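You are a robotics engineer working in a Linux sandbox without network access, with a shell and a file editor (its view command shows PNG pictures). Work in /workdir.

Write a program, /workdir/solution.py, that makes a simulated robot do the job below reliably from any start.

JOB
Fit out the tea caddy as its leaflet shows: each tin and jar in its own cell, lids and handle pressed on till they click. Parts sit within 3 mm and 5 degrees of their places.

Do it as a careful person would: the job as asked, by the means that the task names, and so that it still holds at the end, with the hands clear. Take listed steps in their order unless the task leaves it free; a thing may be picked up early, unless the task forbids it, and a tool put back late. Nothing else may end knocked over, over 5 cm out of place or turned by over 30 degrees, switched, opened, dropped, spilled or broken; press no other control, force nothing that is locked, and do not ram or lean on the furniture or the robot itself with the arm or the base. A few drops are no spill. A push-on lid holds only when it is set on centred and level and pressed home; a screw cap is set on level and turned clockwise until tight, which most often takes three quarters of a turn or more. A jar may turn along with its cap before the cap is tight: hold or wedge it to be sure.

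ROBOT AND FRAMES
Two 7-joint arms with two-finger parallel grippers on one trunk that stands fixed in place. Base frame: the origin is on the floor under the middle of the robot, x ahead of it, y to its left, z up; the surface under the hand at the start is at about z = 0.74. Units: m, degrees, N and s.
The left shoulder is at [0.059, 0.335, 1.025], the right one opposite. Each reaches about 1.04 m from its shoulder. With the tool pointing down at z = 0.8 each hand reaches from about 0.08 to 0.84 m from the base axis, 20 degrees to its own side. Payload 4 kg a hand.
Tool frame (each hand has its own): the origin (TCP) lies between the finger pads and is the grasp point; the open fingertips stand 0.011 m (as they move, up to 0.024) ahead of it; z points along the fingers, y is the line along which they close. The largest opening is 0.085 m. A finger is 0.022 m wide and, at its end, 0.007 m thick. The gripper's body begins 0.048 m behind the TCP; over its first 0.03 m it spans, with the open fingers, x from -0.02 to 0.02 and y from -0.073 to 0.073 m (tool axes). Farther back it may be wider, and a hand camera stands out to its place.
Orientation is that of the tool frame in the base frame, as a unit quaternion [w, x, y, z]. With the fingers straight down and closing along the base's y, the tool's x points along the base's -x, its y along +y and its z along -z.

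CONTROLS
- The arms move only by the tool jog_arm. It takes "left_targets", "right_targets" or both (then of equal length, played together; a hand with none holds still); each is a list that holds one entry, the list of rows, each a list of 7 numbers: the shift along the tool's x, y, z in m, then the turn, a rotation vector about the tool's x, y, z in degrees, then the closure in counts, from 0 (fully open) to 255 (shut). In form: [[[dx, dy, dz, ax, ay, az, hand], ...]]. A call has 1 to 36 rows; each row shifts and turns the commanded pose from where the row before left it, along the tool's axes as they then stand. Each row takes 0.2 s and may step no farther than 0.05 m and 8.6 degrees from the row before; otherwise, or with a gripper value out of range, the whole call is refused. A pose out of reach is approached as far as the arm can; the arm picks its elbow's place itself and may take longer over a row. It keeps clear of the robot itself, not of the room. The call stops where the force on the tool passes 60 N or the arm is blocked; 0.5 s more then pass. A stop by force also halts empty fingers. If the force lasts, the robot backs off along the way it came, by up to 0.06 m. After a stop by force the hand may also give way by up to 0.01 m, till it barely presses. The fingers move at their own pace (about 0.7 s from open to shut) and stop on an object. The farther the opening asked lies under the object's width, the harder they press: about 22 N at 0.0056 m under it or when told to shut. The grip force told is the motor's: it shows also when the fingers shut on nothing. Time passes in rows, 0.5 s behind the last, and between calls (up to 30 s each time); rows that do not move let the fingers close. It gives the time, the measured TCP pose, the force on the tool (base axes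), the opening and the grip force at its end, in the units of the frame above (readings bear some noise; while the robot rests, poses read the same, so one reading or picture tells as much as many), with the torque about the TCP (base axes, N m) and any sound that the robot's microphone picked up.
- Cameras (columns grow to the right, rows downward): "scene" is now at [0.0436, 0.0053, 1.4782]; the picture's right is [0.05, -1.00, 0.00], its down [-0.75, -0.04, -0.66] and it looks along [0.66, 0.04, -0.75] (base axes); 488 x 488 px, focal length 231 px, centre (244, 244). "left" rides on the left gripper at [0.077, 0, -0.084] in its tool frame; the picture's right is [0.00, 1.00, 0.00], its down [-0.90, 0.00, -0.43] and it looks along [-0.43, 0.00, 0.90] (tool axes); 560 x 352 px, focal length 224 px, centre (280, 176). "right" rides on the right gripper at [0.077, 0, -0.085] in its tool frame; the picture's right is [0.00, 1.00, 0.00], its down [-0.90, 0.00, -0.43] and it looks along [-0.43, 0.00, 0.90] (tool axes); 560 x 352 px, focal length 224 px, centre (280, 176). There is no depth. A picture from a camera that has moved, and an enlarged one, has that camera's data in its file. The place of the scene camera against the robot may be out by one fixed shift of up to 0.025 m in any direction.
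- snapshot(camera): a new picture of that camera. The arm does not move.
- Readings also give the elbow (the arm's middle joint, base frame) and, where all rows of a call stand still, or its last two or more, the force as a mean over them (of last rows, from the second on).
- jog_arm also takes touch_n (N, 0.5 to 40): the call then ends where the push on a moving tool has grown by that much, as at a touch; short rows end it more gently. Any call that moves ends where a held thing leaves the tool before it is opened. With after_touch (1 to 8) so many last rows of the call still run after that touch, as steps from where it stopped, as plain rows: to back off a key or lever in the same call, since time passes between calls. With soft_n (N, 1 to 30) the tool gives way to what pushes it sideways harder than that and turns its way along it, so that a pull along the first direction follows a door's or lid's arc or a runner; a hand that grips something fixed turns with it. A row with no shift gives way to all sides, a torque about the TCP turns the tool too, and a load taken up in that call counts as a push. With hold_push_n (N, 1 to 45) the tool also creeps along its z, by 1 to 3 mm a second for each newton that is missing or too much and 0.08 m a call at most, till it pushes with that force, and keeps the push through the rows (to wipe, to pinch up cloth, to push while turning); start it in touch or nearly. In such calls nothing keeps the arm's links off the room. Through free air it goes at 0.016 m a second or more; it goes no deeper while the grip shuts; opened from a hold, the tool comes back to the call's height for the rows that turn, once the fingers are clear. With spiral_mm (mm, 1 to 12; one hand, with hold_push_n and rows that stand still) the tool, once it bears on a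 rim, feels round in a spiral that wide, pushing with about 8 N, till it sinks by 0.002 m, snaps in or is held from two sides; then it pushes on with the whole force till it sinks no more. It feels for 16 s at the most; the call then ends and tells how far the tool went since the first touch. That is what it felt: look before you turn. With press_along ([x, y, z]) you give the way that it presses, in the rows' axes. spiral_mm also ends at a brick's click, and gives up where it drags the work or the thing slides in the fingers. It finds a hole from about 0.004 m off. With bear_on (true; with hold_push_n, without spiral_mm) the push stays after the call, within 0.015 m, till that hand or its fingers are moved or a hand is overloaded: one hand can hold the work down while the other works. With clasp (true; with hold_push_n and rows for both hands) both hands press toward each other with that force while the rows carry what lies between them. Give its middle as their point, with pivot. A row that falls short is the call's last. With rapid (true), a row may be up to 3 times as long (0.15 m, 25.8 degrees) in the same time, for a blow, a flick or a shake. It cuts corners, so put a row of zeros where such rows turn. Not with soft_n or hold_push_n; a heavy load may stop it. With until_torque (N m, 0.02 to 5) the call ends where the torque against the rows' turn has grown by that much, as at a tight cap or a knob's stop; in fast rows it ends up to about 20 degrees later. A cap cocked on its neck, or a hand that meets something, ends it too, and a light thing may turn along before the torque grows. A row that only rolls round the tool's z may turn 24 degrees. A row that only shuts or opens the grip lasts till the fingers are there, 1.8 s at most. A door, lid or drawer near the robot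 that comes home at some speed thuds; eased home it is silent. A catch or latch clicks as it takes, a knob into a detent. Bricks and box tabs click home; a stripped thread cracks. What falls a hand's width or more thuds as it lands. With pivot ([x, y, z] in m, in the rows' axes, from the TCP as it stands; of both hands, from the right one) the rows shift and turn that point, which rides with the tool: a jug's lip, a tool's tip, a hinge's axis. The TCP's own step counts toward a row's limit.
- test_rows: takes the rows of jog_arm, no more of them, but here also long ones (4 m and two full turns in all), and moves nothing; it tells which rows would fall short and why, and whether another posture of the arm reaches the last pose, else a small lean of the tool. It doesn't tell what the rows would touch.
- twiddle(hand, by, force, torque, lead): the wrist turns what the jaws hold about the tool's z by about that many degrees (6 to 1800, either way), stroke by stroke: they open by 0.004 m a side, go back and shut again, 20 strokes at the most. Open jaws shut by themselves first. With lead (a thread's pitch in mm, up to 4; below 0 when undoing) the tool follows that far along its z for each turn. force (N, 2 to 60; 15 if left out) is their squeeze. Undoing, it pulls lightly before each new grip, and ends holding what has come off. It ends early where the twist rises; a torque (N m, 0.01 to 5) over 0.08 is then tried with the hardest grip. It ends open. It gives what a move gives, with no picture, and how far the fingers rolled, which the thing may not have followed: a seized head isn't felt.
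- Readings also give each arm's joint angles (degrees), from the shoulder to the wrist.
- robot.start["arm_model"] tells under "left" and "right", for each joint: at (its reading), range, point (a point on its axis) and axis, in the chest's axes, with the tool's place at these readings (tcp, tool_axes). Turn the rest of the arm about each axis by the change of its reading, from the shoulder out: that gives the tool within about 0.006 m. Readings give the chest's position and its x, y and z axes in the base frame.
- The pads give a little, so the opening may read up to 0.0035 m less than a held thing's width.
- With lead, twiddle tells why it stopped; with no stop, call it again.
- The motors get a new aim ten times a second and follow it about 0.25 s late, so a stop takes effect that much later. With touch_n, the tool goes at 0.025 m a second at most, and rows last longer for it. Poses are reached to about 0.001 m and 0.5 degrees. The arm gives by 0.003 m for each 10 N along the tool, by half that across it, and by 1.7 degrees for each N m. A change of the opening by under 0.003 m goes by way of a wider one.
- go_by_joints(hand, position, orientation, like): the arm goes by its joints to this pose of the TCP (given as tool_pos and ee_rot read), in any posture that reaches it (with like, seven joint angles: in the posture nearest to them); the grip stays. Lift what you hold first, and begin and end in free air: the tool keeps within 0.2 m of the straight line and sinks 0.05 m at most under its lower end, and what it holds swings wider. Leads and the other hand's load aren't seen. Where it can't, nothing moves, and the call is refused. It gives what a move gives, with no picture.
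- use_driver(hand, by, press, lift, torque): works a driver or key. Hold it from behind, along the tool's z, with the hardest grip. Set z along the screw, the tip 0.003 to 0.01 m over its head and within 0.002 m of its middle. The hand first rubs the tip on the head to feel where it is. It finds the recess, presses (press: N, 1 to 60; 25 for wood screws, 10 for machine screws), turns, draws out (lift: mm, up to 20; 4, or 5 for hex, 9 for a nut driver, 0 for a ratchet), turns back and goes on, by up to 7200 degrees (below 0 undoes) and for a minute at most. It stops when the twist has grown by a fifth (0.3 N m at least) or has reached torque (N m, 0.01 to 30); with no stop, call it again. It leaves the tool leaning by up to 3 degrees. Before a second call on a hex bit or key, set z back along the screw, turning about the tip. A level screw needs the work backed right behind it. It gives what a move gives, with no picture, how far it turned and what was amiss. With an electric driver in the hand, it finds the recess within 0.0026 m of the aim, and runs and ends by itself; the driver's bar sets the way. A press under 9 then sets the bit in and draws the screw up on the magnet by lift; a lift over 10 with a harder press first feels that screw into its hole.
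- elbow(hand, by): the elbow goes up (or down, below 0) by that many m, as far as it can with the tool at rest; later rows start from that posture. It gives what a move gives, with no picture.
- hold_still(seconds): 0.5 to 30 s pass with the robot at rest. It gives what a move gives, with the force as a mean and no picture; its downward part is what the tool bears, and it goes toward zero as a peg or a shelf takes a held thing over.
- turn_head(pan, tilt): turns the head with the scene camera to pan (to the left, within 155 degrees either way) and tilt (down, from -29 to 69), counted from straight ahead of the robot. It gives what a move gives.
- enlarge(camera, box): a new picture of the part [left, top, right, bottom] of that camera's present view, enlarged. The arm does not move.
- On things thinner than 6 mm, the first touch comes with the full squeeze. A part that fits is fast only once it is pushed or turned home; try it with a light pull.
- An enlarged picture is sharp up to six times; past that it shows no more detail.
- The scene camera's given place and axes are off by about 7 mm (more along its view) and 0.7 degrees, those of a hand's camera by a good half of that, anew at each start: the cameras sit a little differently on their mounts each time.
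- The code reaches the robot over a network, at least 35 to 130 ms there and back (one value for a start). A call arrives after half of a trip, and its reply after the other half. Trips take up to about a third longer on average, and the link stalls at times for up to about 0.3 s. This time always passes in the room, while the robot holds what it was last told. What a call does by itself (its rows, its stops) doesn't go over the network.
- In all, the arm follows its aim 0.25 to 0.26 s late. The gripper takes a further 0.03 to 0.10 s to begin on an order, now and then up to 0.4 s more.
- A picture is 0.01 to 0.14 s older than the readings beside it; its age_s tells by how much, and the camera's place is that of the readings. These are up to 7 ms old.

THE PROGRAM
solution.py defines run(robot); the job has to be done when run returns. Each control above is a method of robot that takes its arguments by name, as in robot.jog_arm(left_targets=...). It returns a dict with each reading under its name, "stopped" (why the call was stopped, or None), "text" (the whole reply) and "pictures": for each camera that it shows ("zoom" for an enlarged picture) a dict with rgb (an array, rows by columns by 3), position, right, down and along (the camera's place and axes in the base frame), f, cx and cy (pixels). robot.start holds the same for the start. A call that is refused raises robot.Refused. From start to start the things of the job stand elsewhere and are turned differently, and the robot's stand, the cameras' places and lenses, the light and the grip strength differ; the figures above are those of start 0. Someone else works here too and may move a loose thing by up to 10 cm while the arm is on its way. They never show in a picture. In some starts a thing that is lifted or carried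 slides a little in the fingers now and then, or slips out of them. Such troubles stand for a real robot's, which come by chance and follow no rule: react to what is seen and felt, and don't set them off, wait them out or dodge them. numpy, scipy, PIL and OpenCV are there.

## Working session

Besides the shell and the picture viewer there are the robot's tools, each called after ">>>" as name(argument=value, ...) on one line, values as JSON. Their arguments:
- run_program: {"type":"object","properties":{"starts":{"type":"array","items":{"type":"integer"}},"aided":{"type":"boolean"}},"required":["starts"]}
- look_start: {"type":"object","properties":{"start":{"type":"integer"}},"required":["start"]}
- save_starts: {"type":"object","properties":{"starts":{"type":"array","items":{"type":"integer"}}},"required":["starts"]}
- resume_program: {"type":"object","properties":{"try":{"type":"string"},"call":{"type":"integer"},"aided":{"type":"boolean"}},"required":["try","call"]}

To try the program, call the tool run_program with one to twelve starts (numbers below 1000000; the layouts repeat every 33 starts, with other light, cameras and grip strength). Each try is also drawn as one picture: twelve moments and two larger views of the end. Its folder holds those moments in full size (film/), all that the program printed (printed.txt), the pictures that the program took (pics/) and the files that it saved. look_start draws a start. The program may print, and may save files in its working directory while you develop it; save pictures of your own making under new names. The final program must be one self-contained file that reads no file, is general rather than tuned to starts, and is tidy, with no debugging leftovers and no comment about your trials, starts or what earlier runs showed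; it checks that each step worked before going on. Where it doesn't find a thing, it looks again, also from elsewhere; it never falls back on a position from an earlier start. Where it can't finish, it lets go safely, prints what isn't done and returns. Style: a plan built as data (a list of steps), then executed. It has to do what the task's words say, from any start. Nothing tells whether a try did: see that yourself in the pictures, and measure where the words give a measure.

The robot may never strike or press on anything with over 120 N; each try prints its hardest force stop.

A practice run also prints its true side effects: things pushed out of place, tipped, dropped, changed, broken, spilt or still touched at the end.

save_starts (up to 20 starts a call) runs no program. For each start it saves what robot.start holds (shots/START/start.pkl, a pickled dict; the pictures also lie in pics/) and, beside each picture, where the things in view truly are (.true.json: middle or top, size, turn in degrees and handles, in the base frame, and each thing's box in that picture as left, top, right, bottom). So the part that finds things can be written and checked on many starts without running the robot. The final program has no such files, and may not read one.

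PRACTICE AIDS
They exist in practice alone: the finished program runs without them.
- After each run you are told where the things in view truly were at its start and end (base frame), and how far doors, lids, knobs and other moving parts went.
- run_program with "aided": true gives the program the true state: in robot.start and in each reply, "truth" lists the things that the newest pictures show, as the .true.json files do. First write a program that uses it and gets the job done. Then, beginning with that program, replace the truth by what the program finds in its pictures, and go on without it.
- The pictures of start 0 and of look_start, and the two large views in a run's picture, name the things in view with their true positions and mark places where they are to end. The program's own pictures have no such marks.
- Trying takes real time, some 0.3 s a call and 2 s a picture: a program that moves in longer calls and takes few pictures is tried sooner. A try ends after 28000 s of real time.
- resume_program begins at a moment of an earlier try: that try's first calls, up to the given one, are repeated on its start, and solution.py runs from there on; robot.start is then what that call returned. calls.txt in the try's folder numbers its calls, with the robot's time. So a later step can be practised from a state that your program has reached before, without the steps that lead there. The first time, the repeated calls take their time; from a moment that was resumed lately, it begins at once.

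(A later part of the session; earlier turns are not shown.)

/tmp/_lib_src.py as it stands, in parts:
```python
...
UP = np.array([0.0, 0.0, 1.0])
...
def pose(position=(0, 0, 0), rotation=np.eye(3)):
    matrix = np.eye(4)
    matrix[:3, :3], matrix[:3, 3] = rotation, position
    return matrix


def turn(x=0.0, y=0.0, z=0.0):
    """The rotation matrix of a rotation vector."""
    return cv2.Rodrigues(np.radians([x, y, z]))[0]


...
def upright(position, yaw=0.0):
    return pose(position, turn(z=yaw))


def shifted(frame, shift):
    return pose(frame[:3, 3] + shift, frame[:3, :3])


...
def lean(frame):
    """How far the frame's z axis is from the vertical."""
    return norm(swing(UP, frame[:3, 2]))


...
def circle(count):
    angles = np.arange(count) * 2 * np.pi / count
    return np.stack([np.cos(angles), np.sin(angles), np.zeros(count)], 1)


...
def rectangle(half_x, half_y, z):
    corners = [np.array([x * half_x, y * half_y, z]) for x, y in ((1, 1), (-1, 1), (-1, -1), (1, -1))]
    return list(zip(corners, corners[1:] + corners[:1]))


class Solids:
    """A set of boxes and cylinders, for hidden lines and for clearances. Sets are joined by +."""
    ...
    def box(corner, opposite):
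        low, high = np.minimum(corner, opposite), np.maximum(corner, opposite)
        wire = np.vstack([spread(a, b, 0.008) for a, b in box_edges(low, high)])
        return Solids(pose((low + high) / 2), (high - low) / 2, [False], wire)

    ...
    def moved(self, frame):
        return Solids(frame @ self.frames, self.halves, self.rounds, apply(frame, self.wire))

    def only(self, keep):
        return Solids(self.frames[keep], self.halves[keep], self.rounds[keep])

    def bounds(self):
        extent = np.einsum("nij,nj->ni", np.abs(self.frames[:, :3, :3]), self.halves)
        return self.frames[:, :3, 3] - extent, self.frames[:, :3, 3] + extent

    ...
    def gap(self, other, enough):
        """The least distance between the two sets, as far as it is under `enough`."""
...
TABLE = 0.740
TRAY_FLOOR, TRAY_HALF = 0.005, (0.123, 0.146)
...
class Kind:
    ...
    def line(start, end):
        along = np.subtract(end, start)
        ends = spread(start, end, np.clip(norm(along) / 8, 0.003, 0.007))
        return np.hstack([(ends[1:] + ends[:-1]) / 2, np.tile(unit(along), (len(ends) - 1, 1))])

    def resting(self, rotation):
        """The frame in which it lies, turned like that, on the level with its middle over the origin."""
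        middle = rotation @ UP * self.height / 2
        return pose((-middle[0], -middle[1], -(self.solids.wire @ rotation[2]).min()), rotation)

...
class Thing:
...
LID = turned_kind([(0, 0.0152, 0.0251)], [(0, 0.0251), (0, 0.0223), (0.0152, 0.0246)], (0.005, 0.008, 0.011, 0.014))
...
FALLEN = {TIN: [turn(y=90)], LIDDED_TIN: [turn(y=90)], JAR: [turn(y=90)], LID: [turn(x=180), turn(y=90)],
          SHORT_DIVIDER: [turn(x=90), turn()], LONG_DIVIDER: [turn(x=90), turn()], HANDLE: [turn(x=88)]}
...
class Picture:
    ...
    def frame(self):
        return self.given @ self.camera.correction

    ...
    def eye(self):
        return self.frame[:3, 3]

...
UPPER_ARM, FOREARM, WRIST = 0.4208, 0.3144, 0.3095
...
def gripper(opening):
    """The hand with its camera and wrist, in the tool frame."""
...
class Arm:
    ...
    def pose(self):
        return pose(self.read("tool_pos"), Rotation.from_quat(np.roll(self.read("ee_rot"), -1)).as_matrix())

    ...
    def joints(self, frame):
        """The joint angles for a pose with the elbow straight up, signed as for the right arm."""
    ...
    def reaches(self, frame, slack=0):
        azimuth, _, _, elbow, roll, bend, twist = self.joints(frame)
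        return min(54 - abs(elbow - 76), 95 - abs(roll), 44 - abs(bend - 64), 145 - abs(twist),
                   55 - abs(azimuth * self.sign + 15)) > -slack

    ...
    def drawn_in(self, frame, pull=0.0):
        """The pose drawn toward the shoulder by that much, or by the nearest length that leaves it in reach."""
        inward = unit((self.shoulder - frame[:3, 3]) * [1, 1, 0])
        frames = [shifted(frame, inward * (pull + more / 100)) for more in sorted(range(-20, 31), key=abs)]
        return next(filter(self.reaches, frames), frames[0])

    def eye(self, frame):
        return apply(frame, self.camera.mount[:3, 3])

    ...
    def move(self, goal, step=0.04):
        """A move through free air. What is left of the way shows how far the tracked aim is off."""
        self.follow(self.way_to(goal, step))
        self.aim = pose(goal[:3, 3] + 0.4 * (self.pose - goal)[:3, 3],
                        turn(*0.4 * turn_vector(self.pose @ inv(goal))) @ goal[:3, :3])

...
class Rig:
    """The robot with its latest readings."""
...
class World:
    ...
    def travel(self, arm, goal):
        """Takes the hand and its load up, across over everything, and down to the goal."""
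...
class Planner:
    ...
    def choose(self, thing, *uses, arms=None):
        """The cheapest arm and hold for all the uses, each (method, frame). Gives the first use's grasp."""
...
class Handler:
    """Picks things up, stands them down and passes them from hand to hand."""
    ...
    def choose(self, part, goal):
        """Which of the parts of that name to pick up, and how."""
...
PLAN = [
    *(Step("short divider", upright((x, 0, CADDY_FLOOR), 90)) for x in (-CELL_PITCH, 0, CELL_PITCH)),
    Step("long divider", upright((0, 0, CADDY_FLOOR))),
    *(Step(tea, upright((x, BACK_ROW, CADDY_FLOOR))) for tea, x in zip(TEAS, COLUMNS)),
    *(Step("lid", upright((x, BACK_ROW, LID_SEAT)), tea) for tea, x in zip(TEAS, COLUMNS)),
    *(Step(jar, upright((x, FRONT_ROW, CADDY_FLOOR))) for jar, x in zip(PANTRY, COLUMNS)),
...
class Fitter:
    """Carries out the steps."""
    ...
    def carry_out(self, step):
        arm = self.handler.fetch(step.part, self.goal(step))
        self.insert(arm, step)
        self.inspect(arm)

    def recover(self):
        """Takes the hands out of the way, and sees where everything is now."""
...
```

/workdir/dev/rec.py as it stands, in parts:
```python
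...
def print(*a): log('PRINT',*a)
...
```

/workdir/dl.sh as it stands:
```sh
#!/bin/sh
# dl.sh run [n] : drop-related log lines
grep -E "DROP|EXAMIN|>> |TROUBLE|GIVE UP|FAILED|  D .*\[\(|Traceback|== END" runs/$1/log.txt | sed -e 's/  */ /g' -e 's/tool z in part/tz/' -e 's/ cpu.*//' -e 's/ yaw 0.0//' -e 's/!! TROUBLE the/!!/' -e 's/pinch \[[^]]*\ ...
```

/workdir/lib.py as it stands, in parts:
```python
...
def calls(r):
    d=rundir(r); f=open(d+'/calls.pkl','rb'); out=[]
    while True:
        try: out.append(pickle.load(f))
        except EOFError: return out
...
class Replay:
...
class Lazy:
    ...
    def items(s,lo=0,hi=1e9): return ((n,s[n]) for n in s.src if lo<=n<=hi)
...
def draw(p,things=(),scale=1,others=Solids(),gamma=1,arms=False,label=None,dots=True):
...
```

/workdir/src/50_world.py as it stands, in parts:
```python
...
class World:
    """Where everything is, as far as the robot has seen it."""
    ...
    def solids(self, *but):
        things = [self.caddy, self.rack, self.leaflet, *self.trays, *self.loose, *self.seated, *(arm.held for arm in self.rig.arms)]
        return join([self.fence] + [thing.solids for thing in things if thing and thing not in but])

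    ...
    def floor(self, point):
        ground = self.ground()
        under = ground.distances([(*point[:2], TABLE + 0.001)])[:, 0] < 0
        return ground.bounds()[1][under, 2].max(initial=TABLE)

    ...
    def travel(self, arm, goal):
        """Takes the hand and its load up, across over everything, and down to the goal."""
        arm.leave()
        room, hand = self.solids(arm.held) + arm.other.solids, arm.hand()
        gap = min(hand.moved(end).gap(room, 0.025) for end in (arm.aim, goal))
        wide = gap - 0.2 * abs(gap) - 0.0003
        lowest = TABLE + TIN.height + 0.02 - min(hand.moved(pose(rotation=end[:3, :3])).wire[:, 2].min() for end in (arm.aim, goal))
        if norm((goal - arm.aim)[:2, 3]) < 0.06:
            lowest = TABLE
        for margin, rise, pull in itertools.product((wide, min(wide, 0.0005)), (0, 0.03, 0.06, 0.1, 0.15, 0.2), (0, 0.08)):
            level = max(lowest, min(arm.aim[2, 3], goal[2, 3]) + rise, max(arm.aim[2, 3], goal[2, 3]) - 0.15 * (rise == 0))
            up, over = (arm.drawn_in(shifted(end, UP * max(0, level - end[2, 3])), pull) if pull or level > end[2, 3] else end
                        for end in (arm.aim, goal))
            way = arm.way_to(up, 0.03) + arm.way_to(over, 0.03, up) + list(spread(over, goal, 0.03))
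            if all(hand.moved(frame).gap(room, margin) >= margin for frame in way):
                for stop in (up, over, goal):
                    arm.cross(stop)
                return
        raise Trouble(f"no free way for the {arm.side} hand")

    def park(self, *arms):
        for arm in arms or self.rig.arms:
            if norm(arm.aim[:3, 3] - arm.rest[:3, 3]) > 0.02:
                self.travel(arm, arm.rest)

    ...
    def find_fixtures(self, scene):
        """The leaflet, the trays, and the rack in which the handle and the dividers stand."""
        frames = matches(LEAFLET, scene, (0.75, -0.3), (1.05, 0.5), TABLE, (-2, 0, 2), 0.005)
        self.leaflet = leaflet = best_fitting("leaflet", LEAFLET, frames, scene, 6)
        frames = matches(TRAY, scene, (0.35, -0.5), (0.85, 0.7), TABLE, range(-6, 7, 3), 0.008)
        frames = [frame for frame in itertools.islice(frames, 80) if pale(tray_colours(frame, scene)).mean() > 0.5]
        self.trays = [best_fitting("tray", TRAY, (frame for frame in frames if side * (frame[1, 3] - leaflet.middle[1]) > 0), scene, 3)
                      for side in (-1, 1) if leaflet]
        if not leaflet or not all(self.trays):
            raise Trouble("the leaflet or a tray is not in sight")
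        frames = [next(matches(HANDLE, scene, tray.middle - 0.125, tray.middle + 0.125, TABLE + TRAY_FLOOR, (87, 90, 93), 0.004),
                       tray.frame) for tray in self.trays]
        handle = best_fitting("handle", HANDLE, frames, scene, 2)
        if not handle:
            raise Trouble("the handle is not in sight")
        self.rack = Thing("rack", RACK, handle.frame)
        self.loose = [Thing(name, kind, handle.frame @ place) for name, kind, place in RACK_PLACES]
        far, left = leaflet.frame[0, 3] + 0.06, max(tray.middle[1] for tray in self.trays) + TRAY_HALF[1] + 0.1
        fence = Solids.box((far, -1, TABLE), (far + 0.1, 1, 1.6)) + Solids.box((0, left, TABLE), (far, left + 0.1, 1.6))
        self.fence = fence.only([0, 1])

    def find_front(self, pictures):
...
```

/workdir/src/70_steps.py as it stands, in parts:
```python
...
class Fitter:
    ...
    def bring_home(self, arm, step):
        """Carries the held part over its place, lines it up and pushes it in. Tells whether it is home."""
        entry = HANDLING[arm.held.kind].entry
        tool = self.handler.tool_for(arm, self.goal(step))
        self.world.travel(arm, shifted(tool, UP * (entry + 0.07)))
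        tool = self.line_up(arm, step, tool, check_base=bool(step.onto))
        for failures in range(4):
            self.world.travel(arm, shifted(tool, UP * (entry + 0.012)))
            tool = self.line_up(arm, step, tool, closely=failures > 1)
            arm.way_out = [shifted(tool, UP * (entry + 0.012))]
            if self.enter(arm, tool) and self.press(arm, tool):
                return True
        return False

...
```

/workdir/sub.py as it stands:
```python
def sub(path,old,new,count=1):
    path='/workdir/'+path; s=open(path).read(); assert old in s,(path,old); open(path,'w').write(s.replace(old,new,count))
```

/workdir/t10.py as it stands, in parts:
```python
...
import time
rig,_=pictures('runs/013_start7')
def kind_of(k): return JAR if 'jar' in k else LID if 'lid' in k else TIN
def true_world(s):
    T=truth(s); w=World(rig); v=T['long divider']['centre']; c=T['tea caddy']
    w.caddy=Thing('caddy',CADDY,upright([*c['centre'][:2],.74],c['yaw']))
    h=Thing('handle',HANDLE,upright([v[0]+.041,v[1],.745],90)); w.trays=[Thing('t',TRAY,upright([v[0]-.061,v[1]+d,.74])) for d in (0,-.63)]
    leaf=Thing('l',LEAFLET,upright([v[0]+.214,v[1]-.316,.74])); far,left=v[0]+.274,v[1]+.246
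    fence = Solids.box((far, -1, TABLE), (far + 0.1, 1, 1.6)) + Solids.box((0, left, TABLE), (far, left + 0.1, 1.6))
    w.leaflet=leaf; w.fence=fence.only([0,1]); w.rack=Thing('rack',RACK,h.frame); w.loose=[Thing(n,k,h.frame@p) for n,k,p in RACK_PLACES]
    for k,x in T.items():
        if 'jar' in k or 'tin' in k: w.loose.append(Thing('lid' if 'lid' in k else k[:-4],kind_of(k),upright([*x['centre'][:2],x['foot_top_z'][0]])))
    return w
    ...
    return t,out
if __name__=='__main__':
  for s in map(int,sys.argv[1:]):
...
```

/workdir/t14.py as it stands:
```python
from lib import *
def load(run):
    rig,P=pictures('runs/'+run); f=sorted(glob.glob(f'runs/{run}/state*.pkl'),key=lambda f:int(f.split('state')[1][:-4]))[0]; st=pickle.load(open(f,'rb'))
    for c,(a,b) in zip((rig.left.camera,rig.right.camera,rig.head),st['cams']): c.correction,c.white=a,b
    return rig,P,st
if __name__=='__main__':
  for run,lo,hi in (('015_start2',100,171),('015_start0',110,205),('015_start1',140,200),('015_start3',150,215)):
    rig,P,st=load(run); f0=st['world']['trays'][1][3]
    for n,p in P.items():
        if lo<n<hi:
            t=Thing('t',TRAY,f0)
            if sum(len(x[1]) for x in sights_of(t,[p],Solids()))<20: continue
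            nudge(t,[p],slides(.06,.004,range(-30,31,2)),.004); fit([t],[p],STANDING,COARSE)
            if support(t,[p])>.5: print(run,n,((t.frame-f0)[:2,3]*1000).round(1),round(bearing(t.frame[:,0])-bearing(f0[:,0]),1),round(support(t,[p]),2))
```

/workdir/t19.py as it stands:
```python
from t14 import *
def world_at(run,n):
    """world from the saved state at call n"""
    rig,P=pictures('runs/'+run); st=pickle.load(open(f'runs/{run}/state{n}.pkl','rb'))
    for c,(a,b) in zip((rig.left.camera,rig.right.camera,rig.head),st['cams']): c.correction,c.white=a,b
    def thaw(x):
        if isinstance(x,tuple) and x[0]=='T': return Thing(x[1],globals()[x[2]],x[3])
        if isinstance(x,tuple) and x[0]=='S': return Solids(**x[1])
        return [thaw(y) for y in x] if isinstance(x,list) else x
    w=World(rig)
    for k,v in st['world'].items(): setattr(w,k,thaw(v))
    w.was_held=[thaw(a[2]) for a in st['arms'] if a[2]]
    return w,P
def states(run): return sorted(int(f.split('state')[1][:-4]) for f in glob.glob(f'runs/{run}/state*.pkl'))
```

View /workdir/v/a.png

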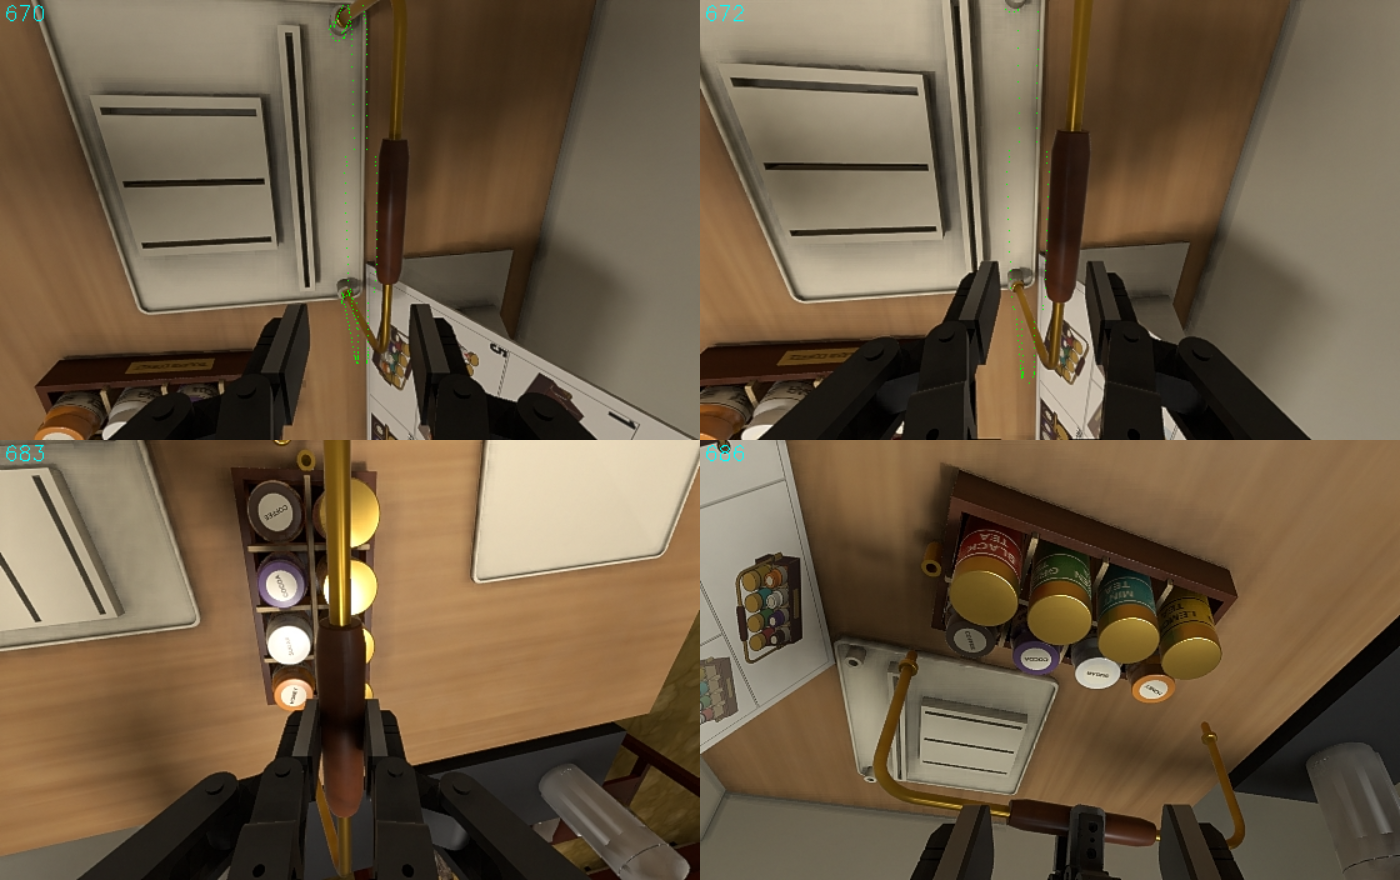

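```bash
cd /workdir; n=$(grep -B3 -m1 "can't be set down" runs/021_start66/log.txt | grep -oE '^[0-9]+' | tail -1); grep -n -B12 -A12 -m1 "can't be set down" runs/021_start66/log.txt | grep -v -E "enlarge|M caddy" | sed -e 's/  */ /g' | cut -c1-150; echo; grep -B28 -A6 -m1 "was stopped" runs/021_start68/log.txt | grep -v -E "enlarge|M caddy|M [a-z ]* True.*lean 0.0/0" | sed -e 's/  */ /g' | cut -c1-190; ./dl.sh 021_start68
```

```text
238-198 275.4 jog l 1 [0.6336, 0.3565, 0.809] F [-0.1, -0.3, 0.9] w 0.0047 
239-199 276.7 jog l 4 [0.6337, 0.3571, 0.8384] F [-0.1, 0.1, 0.8] w 0.0047 
240-200 278.1 jog l 4 [0.634, 0.3568, 0.8679] F [-0.3, 0.3, -1.4] w 0.0047 
241-201 278.9 jog l 1 [0.6345, 0.3561, 0.8886] F [0.5, 0.6, 0.3] w 0.0047 
242-203 282.0 jog l 12 [0.4977, 0.1191, 0.9085] F [0.0, 0.5, -0.4] w 0.0047 
244- M caddy True [0.98, 0.97] d [-0.2 -0.2 0. ] [-0. -0. 0.] err [ 0.4 0.3 -0.1] yaw -0.5 lean 0.0/0
245-205 snapshot {'camera': 'left'} 
246-207 286.0 jog r 11 [0.5174, -0.0445, 1.0364] F [0.4, -0.3, -0.4] w 0.0853 
248- M caddy True [0.98, 0.98] d [ 1.4 -0.8 0. ] [0. 0. 0.] err [ 1.8 -0.5 -0.1] yaw -0.5 lean 0.0/0
249- M held long divider True [0.52, 0.9] d [-25.2 -3.5 -2.2] [ 0.3 0.1 -0. ] err [-0.4 0.8 -1.1] yaw 0.2 lean 0.4/0
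250:!! TROUBLE the long divider can't be set down in this hold
251-PRINT long divider: the long divider can't be set down in this hold
252-== RECOVER call 208
253-209 287.5 jog l 1 [0.4968, 0.1192, 0.9193] F [0.4, 0.4, -0.2] w 0.0047 
254-211 290.2 jog l 10 [0.3574, 0.4806, 1.0709] F [0.0, -0.2, -0.4] w 0.0047 
255-212 290.9 jog l 1 [0.3592, 0.4795, 1.0693] F [0.1, 0.5, -0.3] w 0.0047 
256-214 294.6 jog r 11 [0.3619, -0.4772, 1.0671] F [0.1, -0.1, -0.3] w 0.0853 
257-215 295.4 jog r 1 [0.3608, -0.4784, 1.0684] F [-0.1, 0.7, -0.9] w 0.0853 

 M handle True [0.89, 0.89] d [ 0.1 0. -0. ] [-0. 0. -0.] 
 D detect [('green tea', [953.0, -252.0, 781.0], 0, 'err [ 1.2 -0.3 -0.5] yaw 0.0 lean 0.0/0')] lost [] cpu 3
== STEP 5 green tea call 347 t 495.4 cpu 117
 >> pick right cost 7.8 pinch [ 0. 0. 62.3] tool z in part [0.59, -0.0, -0.81] at [ 944.1 -252.3 814.8] cpu 117
348 502.0 jog r 1 [0.3594, -0.481, 1.0686] F [0.6, 0.3, 0.3] w 0.0632 
350 505.4 jog r 14 [0.8797, -0.2522, 0.92] F [0.1, -0.2, 0.3] w 0.0632 
351 506.4 jog r 1 [0.8796, -0.2523, 0.9037] F [0.4, -0.2, -0.5] w 0.0632 
352 snapshot {'camera': 'right'} 
353 508.3 jog r 2 [0.9206, -0.2509, 0.8478] F [-0.9, 0.2, 0.5] w 0.0632 
355 509.3 jog r 1 [0.9251, -0.2513, 0.8388] F [0.2, 0.3, 0.3] w 0.0632 
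356 511.4 jog r 8 {'touch_n': 4} [0.9422, -0.2505, 0.8146] F [0.5, 0.3, -0.3] w 0.0632 
357 512.2 jog r 1 [0.9422, -0.2509, 0.8145] F [0.4, -0.1, -0.2] w 0.0632 
358 513.7 jog r 1 [0.9422, -0.251, 0.8148] F [0.0, 0.0, -0.4] w 0.0487 
359 515.2 jog r 4 [0.9416, -0.2509, 0.8453] F [0.2, -1.1, -0.6] w 0.0487 
360 516.6 jog r 4 [0.9415, -0.2514, 0.8756] F [-0.1, 0.6, -1.1] w 0.0487 
361 517.6 jog r 1 [0.93, -0.2512, 0.9088] F [2.0, 0.7, -3.8] w 0.0487 ): the force on the tool passed its limit 
!! TROUBLE the right arm was stopped: stopped in row 1 (right hand): the force on the tool passed its limit at 60 N (the readings are from after the stop); the commanded pose is now the meas
PRINT green tea: the right arm was stopped: stopped in row 1 (right hand): the force on the tool passed its limit at 60 N (the readings are from after the stop); the commanded pose is now th
== RECOVER call 361
362 518.4 jog r 1 [0.9282, -0.2512, 0.9088] F [-4.8, -1.1, -3.9] w 0.0487 
364 522.2 jog r 15 [0.3598, -0.4811, 1.0703] F [0.7, -0.4, -0.8] w 0.0483 
365 523.0 jog r 1 [0.3596, -0.4811, 1.07] F [0.1, -0.6, -0.6] w 0.0483 
!! LD slipped out of the hand
 EXAMINE LD [726.4 402.4 785.6] 45 err [121.4 5.4 22.6] yaw -8.6 lean 45.0/90
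 EXAMINED None
 EXAMINE LD [596.1 453.8 764.9] 90 err [-8.9 56.8 1.9] yaw 0.4 lean 90.0/90
 EXAMINED None
 EXAMINE LD [617.8 401.3 742.4] 90 err [ 12.8 4.3 -20.6] yaw 3.7 lean 90.0/90
 EXAMINED [605.6 397. 764.9] 90 err [0.6 0. 1.9] yaw 0.4 lean 90.0/90
 D detect_fallen [('LD', [606.0, 397.0, 765.0], 90, 'err [0.6 0. 1.9] yaw 0.4 lean 90.0/90')] lost []
 >> pick left cost 14.0  tz [-0.26, -0.97, -0.0] at [618.2 311.7 788.3]
 >> hand_over left cost 0.8  tz [-0.26, -0.97, 0.0] at [ 600. 0. 1000.]
 >> pick right cost 1.0  tz [0.0, -0.0, -1.0] at [ 720.8 -290.6 817.5]
 >> pick right cost 4.1  tz [0.59, -0.0, -0.81] at [ 893.6 -314.5 814.8]
!! green tea slipped out of the hand
 D detect [('green tea', [907.0, -308.0, 781.0], 0, 'err [-0.1 -0.2 -0.5] lean 0.0/0')] lost []
 >> pick right cost 4.1  tz [0.59, -0.0, -0.81] at [ 899.1 -312.7 814.8]
!! green tea is not as it was
 D detect [('green tea', [953.0, -252.0, 781.0], 0, 'err [ 1.2 -0.3 -0.5] lean 0.0/0')] lost []
 >> pick right cost 7.8  tz [0.59, -0.0, -0.81] at [ 944.1 -252.3 814.8]
!! right arm was stopped: stopped in row 1 (right hand): the force on the tool passed its limit at 60 N (the readings are from aft
 >> pick left cost 1.0  tz [0.0, -0.0, -1.0] at [ 361.5 -118.5 812.5]
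 >> pick left cost 1.1  tz [0.0, -0.0, -1.0] at [697.4 80.8 812.5]
 >> pick left cost 2.5  tz [0.0, -0.0, -1.0] at [ 449.7 -107.5 764.1]
 >> pick left cost 2.5  tz [0.0, -0.0, -1.0] at [ 467.6 -232.2 764.1]
 >> pick right cost 2.4  tz [0.0, -0.0, -1.0] at [ 684.3 -437. 764.1]
 >> pick right cost 2.7  tz [0.21, -0.0, -0.98] at [ 812.1 -376.8 765.9]
 >> pick right cost 1.0  tz [0.0, -0.0, -1.0] at [ 640.3 -326.4 824.9]
 >> pick right cost 1.7  tz [0.0, -0.0, -1.0] at [ 624. -253.7 824.9]
 >> pick right cost 2.0  tz [0.0, -0.0, -1.0] at [ 716.2 -118.5 824.9]
 >> pick right cost 3.8  tz [0.41, -0.0, -0.91] at [ 877.1 -222.9 822.4]
 >> pick left cost 1.6  tz [0.0, -0.17, -0.98] at [738.9 408.9 894.2]
== END 738 949.4
```

```bash
cd /workdir; cat > t29.py <<'E'
from t19 import *
w,P=world_at('021_start68',347)
print(w.leaflet.frame[:3,3],w.fence.bounds())
ims=[cv2.resize(draw(P[n],[],gamma=.6),(776,488)) for n in (352,)]
sc=cv2.imread('runs/021_start68/pics/000_scene.png'); ims.append(np.uint8((sc/255)**.6*255)); ims.append(draw(P[8],[],gamma=.6))
cv2.imwrite('v/a.png',np.hstack(ims))
for n,nm,k,r in calls('runs/021_start68'):
    if n in (360,361,362): print(n,{a:b for a,b in k.items()},r['text'][:900] if n==361 else '', r['right_wrist_torque'],r['right_joint angles'])
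E
python t29.py
```

```text
[0.9141 0.0949 0.74  ] (array([[ 0.9741, -1.    ,  0.74  ],
       [ 0.    ,  0.6535,  0.74  ]]), array([[1.0741, 1.    , 1.6   ],
       [0.9741, 0.7535, 1.6   ]]))
360 {'right_targets': [[[0.00443735721485905, 6.529482565106881e-05, -0.0059721388682602294, -0.00010998232007662257, 2.612565221216526e-07, -0.014495182657377292, 255], [0.004437340579787508, 6.642888846278283e-05, -0.005972138721601544, -0.00010998238245857939, 2.3352559736824277e-07, -0.014495182657363265, 255], [0.004437323654920888, 6.756294703547105e-05, -0.00597213857491341, -0.00010998243784853738, 2.0579465845092786e-07, -0.014495182657349266, 255], [0.00443730644026008, 6.869700129510936e-05, -0.005972138428196161, -0.00010998248624639267, 1.7806370903698405e-07, -0.014495182657335206, 255]]]}  [0.0, 0.01, -0.02] [-1.5, 73.3, -41.4, 28.4, 52.4, 50.9, -22.4]
361 {'right_targets': [[[0.017078265333198228, 0.000939708598901301, -0.04043984982837337, -1.6192321251871316e-17, -2.901347417054305e-15, -2.046173114640827e-17, 255]]]} time_s: 517.6
left_tool_pos: [0.3613, 0.4791, 1.0684]
left_ee_rot: [0.002, 0.866, 0.5, -0.002]
left_force: [-1.0, -0.1, 0.1]
left_wrist_torque: [0.01, 0.01, 0.0]
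left_grip_width: 0.0537
left_finger_force: 0.0
left_joint angles: [-29.5, 4.1, -3.0, 98.1, 0.0, 77.9, -33.5]
left_elbow: [0.0832, 0.3531, 1.4454]
right_tool_pos: [0.93, -0.2512, 0.9088]
right_ee_rot: [0.002, 0.952, -0.002, 0.305]
right_force: [2.0, 0.7, -3.8]
right_wrist_torque: [-0.08, 0.29, 0.04]
right_grip_width: 0.0487
right_finger_force: 23.5
right_joint angles: [-2.0, 69.6, -41.3, 30.7, 51.3, 53.1, -22.6]
right_elbow: [0.452, -0.349, 1.1724]
right joints allow a turn about the tool's z of: [160.0, -200.0]
chest position: [0.0002, -0.0, 1.0247]
chest axes: [[1.0, 0.0, -0.0002], [0.0, 1.0, 0.0], [0.0002, 0.0, 1.0]]
head pan, tilt: [2.7, 55.3]
stops so far: 1, the hardest at 60 N
stopped in row 1 (right hand): the force on th [-0.08, 0.29, 0.04] [-2.0, 69.6, -41.3, 30.7, 51.3, 53.1, -22.6]
362 {'right_targets': [[[0.008444127345581531, 3.763104511986248e-05, -0.011825555928915599, 7.797789809105266e-18, 6.3611093629270335e-15, 5.1711676400996864e-17, 255]]]}  [0.09, -0.39, -0.02] [-1.7, 69.8, -41.4, 29.4, 50.7, 54.6, -21.7]
```

View /workdir/v/a.png

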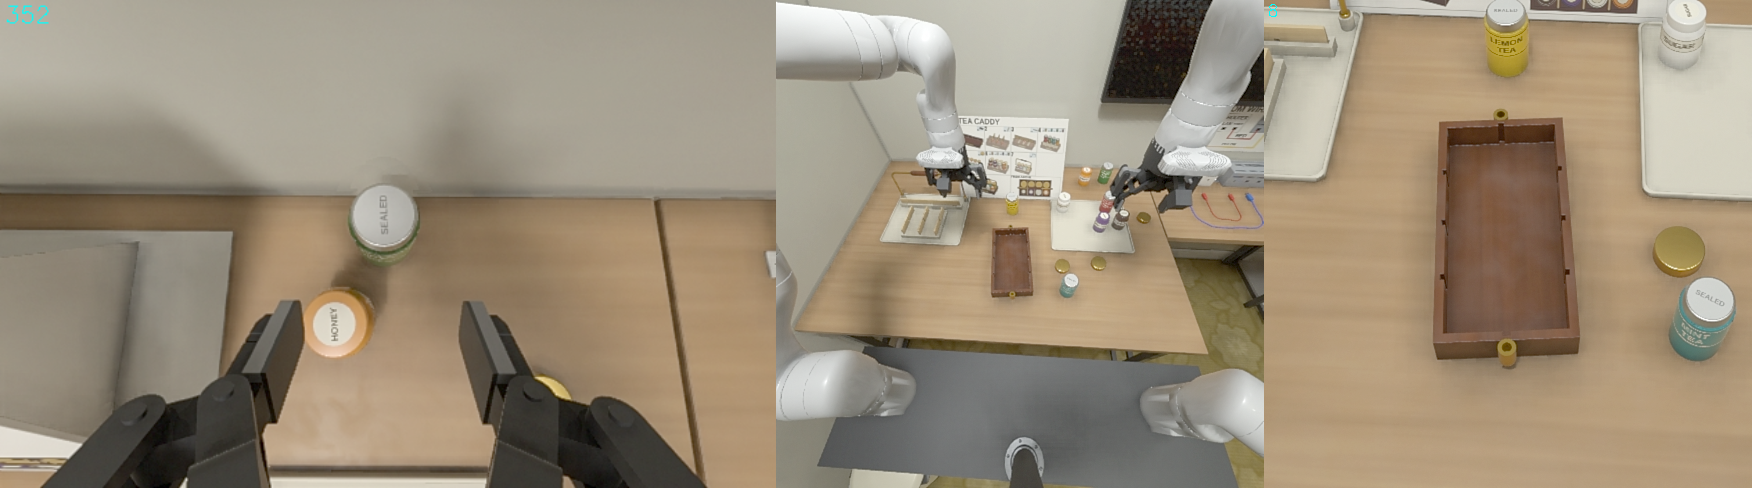

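```bash
cd /workdir; cat > t29.py <<'E'
from t19 import *
rp=Replay('runs/021_start68'); w,P=world_at('021_start68',347)
p=Picture(rp.start['pictures']['scene'],w.rig.head,Solids())
def ray(p,u): return p.frame[:3,:3]@np.array([*(np.array(u)-p.centre)/p.focal,1])
for u in ((326,101),(380,103)):
    d=ray(p,u); print([ (p.eye+d*(x-p.eye[0])/d[0]).round(3).tolist() for x in (.93,.96,1.0,1.03)])
q=P[352]; d=ray(q,(150*560/776,195*352/488)); print('table back',q.eye+d*(.74-q.eye[2])/d[2])
f=pose([0.93, -0.2512, 0.9088],Rotation.from_quat([0.952, -0.002, 0.305,0.002]).as_matrix()); W=gripper(.049).moved(f).wire; print(W[W[:,0].argmax()], W[(W[:,0]>.94)][:,2].max())
ims=[]
for s in (0,3,8,11,14,19,23,27):
    im=cv2.imread(f'shots/{s}/pics/000_scene.png'); ims.append(np.uint8((im[:300]/255)**.6*255))
cv2.imwrite('v/a.png',np.vstack([np.hstack(ims[:4]),np.hstack(ims[4:])]))
E
python t29.py
```

```text
[[0.93, -0.222, 1.061], [0.96, -0.23, 1.048], [1.0, -0.241, 1.03], [1.03, -0.249, 1.016]]
[[0.93, -0.406, 1.059], [0.96, -0.421, 1.046], [1.0, -0.44, 1.028], [1.03, -0.454, 1.014]]
table back [ 0.9929 -0.0327  0.74  ]
[ 0.9585 -0.238   1.0359] 1.054721696084504
```

View /workdir/v/a.png

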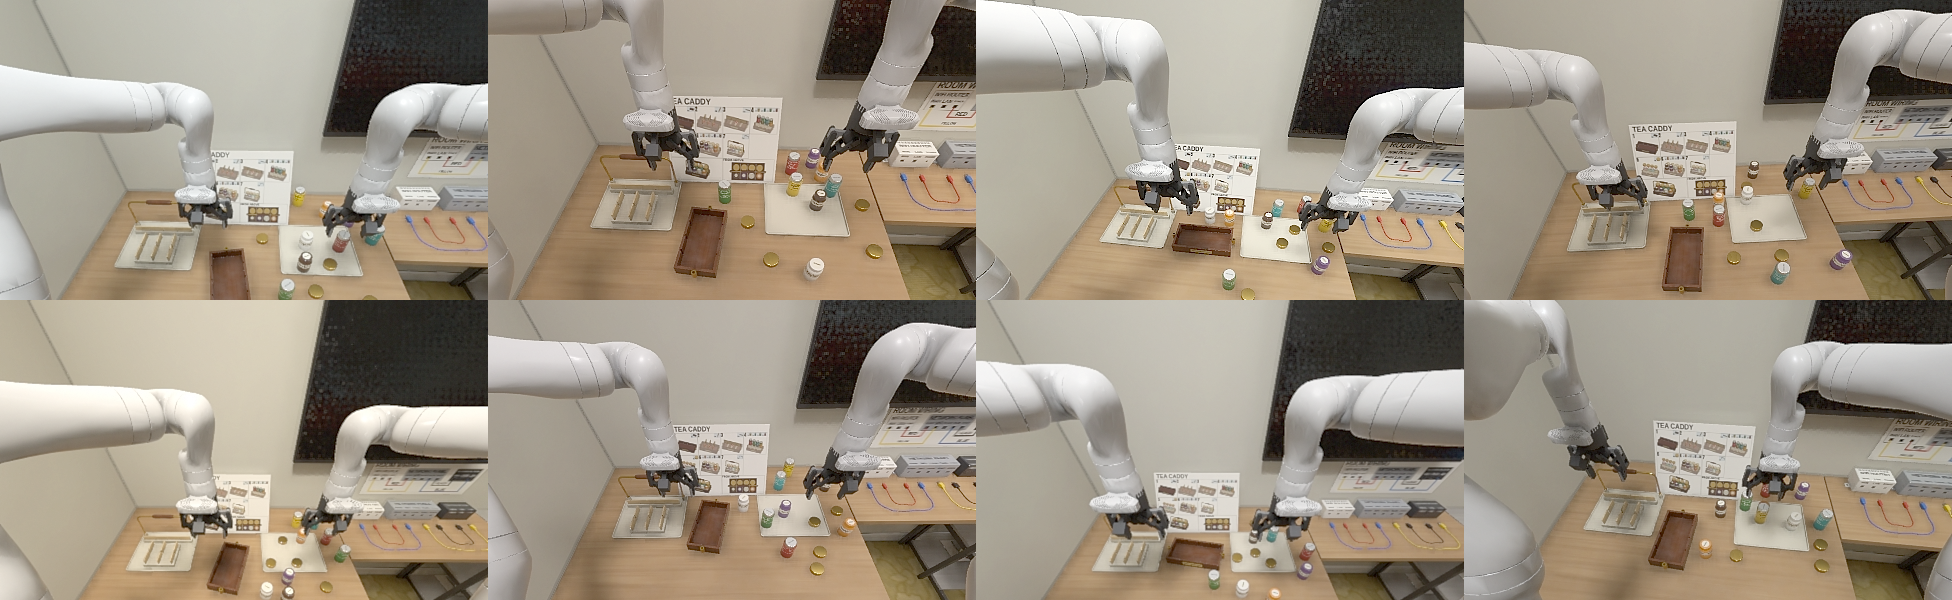

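```bash
cd /workdir; python - <<'E'
from sub import sub
sub('src/50_world.py','''        far, left = leaflet.frame[0, 3] + 0.06, max(tray.middle[1] for tray in self.trays) + TRAY_HALF[1] + 0.1
        fence = Solids.box((far, -1, TABLE), (far + 0.1, 1, 1.6)) + Solids.box((0, left, TABLE), (far, left + 0.1, 1.6))
        self.fence = fence.only([0, 1])
''','''        self.fence_in()

    def fence_in(self):
        """Marks off the wall behind the leaflet, the screen that hangs on it, and the wall on the left."""
        back, middle = self.leaflet.frame[:2, 3]
        left = max(tray.middle[1] for tray in self.trays) + TRAY_HALF[1] + 0.1
        self.fence = (Solids.box((back + 0.065, -1, TABLE), (back + 0.2, 1, 1.6))
                      + Solids.box((back + 0.01, -1, TABLE + 0.298), (back + 0.2, middle - 0.28, 1.6))
                      + Solids.box((0, left, TABLE), (back + 0.2, left + 0.1, 1.6))).only([0, 1, 2])
''')
sub('src/50_world.py','(0, 0.03, 0.06, 0.1, 0.15, 0.2), (0, 0.08)):','(0, 0.03, 0.06, 0.1, 0.15, 0.2), (0, 0.08, 0.16)):')
sub('t10.py','w.leaflet=leaf; w.fence=fence.only([0,1]);','w.leaflet=leaf; w.fence_in();')
E
cat > t30.py <<'E'
# kinematic mock: whole job with perfect sight; things are displaced at random.  t30.py seed count [share]
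from t10 import *
import builtins
RP=Replay('runs/013_start7')
def setp(arm,f):
    R=arm.rig.readings; s=arm.side; R[s+'_tool_pos']=f[:3,3].tolist(); R[s+'_ee_rot']=np.roll(Rotation.from_matrix(f[:3,:3]).as_quat(),1).tolist()
    j=arm.joints(f); R[s+'_joint angles']=(j*np.where(np.arange(7)%2,1,-arm.sign)).tolist(); R[s+'_elbow']=arm.shoulder+turn(z=j[0])@turn(y=j[1])@UP*UPPER_ARM; arm.aim=f
    if arm.held: arm.held.frame=f@arm.hold.frame
def follow(self,way,**o):
    f=way[-1]
    if not self.reaches(f,7): print('   beyond reach',self.side,f[:3,3],self.joints(f).round())
    setp(self,f); return False
Arm.follow=follow; Arm.cross=lambda s,g:s.move(g)
def grip(self,o): self.rig.readings[self.side+'_grip_width']=o or self._w
Arm.grip=grip
def lower(self,h,force): setp(self,shifted(self.aim,UP*(h+.012-self.aim[2,3]))); return True
Arm.lower=lower
_co=Handler.close_on
def co(self,arm,thing,hold,tool):
    arm._w=hold.width; d=hold.depth; _co(self,arm,thing,replace(hold,depth=max(d,.003)),tool)
Handler.close_on=co
class Pic: eye=np.zeros(3); given=pose()
Rig.look=lambda *a:Pic()
World.measure=lambda *a,**k:True
World.check=lambda *a:[]
World.search=lambda s:s.park()
Fitter.enter=staticmethod(lambda arm,tool:True)
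def press(self,arm,tool): setp(arm,tool); return True
Fitter.press=press
def displace(w,t,rng,fall):
    home=t.middle; f0=t.frame
    for _ in range(300):
        if fall: xy=home[:2]+rng.normal(0,.08,2); f=upright((*xy,w.floor(xy)),rng.uniform(0,360))@t.kind.resting(FALLEN[t.kind][0])
        else: xy=home[:2]+turn(z=rng.uniform(0,360))[:2,0]*rng.uniform(.04,.1); f=upright((*xy,w.floor(xy)))
        t.frame=f; ly=w.leaflet.frame[1,3]
        if t.solids.gap(w.solids(t),.01)>.004 and xy[1]>ly-.56: return
    t.frame=f0
def mock(s,rng,share,fall):
    f=Fitter(RP); w=true_world(s); w.rig=f.rig; f.world=w; f.handler=Handler(w); w.surveyed=True; out=[]
    for a in f.rig.arms: setp(a,a.rest)
    for t in w.loose:
        if not t.flat and rng.random()<share: displace(w,t,rng,False)
    for k,step in enumerate(PLAN):
        c=[t for t in w.loose if t.name==step.part]
        if not c: break
        if rng.random()<fall:
            for o in c[1:]: o.name='x'+o.name
            displace(w,c[0],rng,True)
        for att in range(3):
            try:
                if att: f.recover()
                f.carry_out(step); break
            except Trouble as e:
                t=next((a.held for a in f.rig.arms if a.held),c[0]); out.append(f'[{k} {str(e)[:34]} {t.middle[:2].round(2)} lean {lean(t.frame):.0f} gap {t.solids.gap(w.solids(t),.05)*1000:.0f}]')
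        else: return out[:-2]+['FAILED']
        for o in w.loose: o.name=o.name.lstrip('x')
    return out
_tw=true_world
def true_world(s):
    w=_tw(s); lids=[t for t in w.loose if t.kind is LID]; r=np.random.default_rng(s)
    while len(lids)<4:
        t=Thing('lid',LID,upright((r.uniform(.38,.88),w.leaflet.frame[1,3]-r.uniform(.1,.5),.74))); t.frame[2,3]=w.floor(t.middle)
        if t.solids.gap(w.solids(),.02)>=.02: w.loose.append(t); lids.append(t)
    return w
if __name__=='__main__':
    seed,N,share,fall=int(sys.argv[1]),int(sys.argv[2]),float(sys.argv[3]),float(sys.argv[4])
    for i in range(seed,seed+N):
        t0=time.time(); o=mock(i%33,np.random.default_rng(i),share,fall); print(i,round(time.time()-t0),*o,flush=True)
E
(timeout 500 python t30.py 0 17 0 0 > /tmp/m1.txt 2>&1 &); timeout 500 python t30.py 17 16 0 0 2>&1 | tail -30; sleep 10; cat /tmp/m1.txt
```

```text
17 11
18 11
19 11
20 11
21 11
   beyond reach right [0.6845 0.08   0.9343] [31. 67.  0. 15. -7. 89. 34.]
   beyond reach right [0.6845 0.08   0.9343] [31. 67.  0. 15. -7. 89. 34.]
   beyond reach right [0.6845 0.08   0.9343] [31. 67.  0. 15. -7. 89. 34.]
22 11
23 11
24 11
25 11
26 10
27 10
28 11
29 11
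30 11
31 13
32 11
0 11
1 11
2 11
   beyond reach right [0.4987 0.1739 0.9424] [  59.   70.    0.   10.   24.  107. -104.]
   beyond reach right [0.4987 0.1739 0.9424] [  59.   70.    0.   10.   24.  107. -104.]
3 11
4 11
5 11
6 11
7 11
8 10
9 8
10 11
11 11
12 11
13 12
14 11
15 11
16 11
```

```bash
cd /workdir; python - <<'E'
from sub import sub
sub('src/70_steps.py','self.world.travel(arm, shifted(tool, UP * (entry + 0.07)))','self.world.travel(arm, arm.drawn_in(shifted(tool, UP * (entry + 0.07))))')
E
(timeout 560 python t30.py 100 45 0.4 0 > /tmp/m1.txt 2>&1 &); timeout 560 python t30.py 200 40 0 0.12 2>&1 | awk 'NF>2' | cut -c1-260; echo; awk 'NF>2' /tmp/m1.txt | cut -c1-260; wc -l /tmp/m1.txt
```

```text
200 1 [0 no grip on the short divider is fr [0.59 0.6 ] lean 90 gap 7] FAILED
201 1 [1 no grip on the short divider is fr [0.83 0.39] lean 90 gap 5] FAILED
203 12 [5 no grip on the green tea is free [0.69 0.18] lean 90 gap 18] FAILED
207 1 [2 no grip on the short divider is fr [0.61 0.59] lean 90 gap 10] FAILED
208 1 [0 no grip on the short divider is fr [0.8  0.46] lean 90 gap 17] FAILED
210 7 [3 no grip on the long divider is fre [0.88 0.46] lean 90 gap 18] FAILED
217 9 [3 no grip on the long divider is fre [0.83 0.43] lean 90 gap 41] FAILED
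218 11 [7 no grip on the lemon tea is free [ 0.84 -0.16] lean 90 gap 5] FAILED
219 1 [2 no grip on the short divider is fr [0.9  0.39] lean 90 gap 22] FAILED
223 7 [3 no grip on the long divider is fre [0.82 0.44] lean 90 gap 16] FAILED
226 10 [7 no grip on the lemon tea is free [ 0.64 -0.2 ] lean 90 gap 14] FAILED
229 11 [3 no grip on the long divider is fre [0.76 0.59] lean 90 gap 5] FAILED
   beyond reach right [ 0.2776 -0.0561  0.8768] [  82.   23.    0.  132.   62.   42. -141.]
234 9 [4 no grip on the black tea is free [ 0.82 -0.17] lean 90 gap 12] FAILED
237 1 [0 no grip on the short divider is fr [0.81 0.38] lean 90 gap 15] FAILED
239 1 [0 no grip on the short divider is fr [0.82 0.62] lean 90 gap 23] FAILED

118 10 [6 no grip on the mint tea is free [ 0.9  -0.22] lean 0 gap 28] FAILED
129 10 [11 no grip on the lid is free [ 0.88 -0.14] lean 0 gap 23] FAILED
   beyond reach right [ 0.2776 -0.0561  0.8768] [  82.   23.    0.  132.   62.   42. -141.]
35 /tmp/m1.txt
```

```bash
cd /workdir; cat > t31.py <<'E'
from t30 import *
import t30
_ch=Handler.choose; IM=[]
class Stop(Exception): pass
def top(w,t,label):
    im=np.full((300,300,3),255,np.uint8); c=t.middle
    def px(p): return int(150-(p[1]-c[1])*700),int(150-(p[0]-c[0])*700)
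    for p in w.solids(t).wire: cv2.circle(im,px(p),1,(0,0,0))
    for p in t.solids.wire: cv2.circle(im,px(p),1,(0,0,255))
    x=w.fence.bounds()[0][0,0]; cv2.line(im,px((x,1)),px((x,-1)),(255,0,0)); y=w.fence.bounds()[0][2,1]; cv2.line(im,px((0,y)),px((1,y)),(255,0,0))
    cv2.putText(im,label,(3,14),0,.5,(0,120,0)); cv2.rectangle(im,(0,0),(299,299),(0,0,0)); return im
def ch(self,part,goal):
    try: return _ch(self,part,goal)
    except Trouble:
        w=self.world; t=next(t for t in w.loose if t.name==part); pl=self.planner
        can=pl.choose(t,(pl.picking,t.frame)); keep=w.loose; w.loose=[t]; alone=pl.choose(t,(pl.picking,t.frame))
        try: _ch(self,part,goal); full=True
        except Trouble: full=False
        w.loose=keep; print(I,part,t.middle.round(3),'pick',bool(can),'alone: pick',bool(alone),'full',full,flush=True); IM.append(top(w,t,str(I))); raise Stop
Handler.choose=ch
for I in map(int,sys.argv[1:]):
    try: mock(I%33,np.random.default_rng(I),*((.4,0) if I<200 else (0,.12)))
    except Stop: pass
while len(IM)%6: IM.append(IM[0]*0)
cv2.imwrite('v/a.png',np.vstack([np.hstack(IM[k:k+6]) for k in range(0,len(IM),6)]))
E
python t31.py 118 129 200 201 203 207 208 210 217 218 219 223 226 229 234 237 239 | grep -v beyond
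```

```text
118 mint tea [ 0.901 -0.219  0.782] pick False alone: pick True full True
129 lid [ 0.882 -0.142  0.748] pick False alone: pick True full True
200 short divider [0.591 0.595 0.742] pick False alone: pick False full False
201 short divider [0.827 0.39  0.742] pick False alone: pick True full True
203 green tea [0.691 0.175 0.764] pick False alone: pick False full False
207 short divider [0.611 0.591 0.742] pick False alone: pick False full False
208 short divider [0.802 0.456 0.742] pick False alone: pick False full False
210 long divider [0.875 0.457 0.742] pick False alone: pick False full False
217 long divider [0.828 0.429 0.742] pick False alone: pick False full False
218 lemon tea [ 0.839 -0.158  0.764] pick False alone: pick False full False
219 short divider [0.896 0.387 0.742] pick False alone: pick False full False
223 long divider [0.817 0.44  0.742] pick False alone: pick False full False
226 lemon tea [ 0.642 -0.196  0.769] pick False alone: pick True full True
229 long divider [0.763 0.59  0.742] pick False alone: pick True full True
234 black tea [ 0.816 -0.17   0.764] pick False alone: pick True full True
237 short divider [0.809 0.382 0.742] pick False alone: pick False full False
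239 short divider [0.818 0.624 0.742] pick False alone: pick False full False
```

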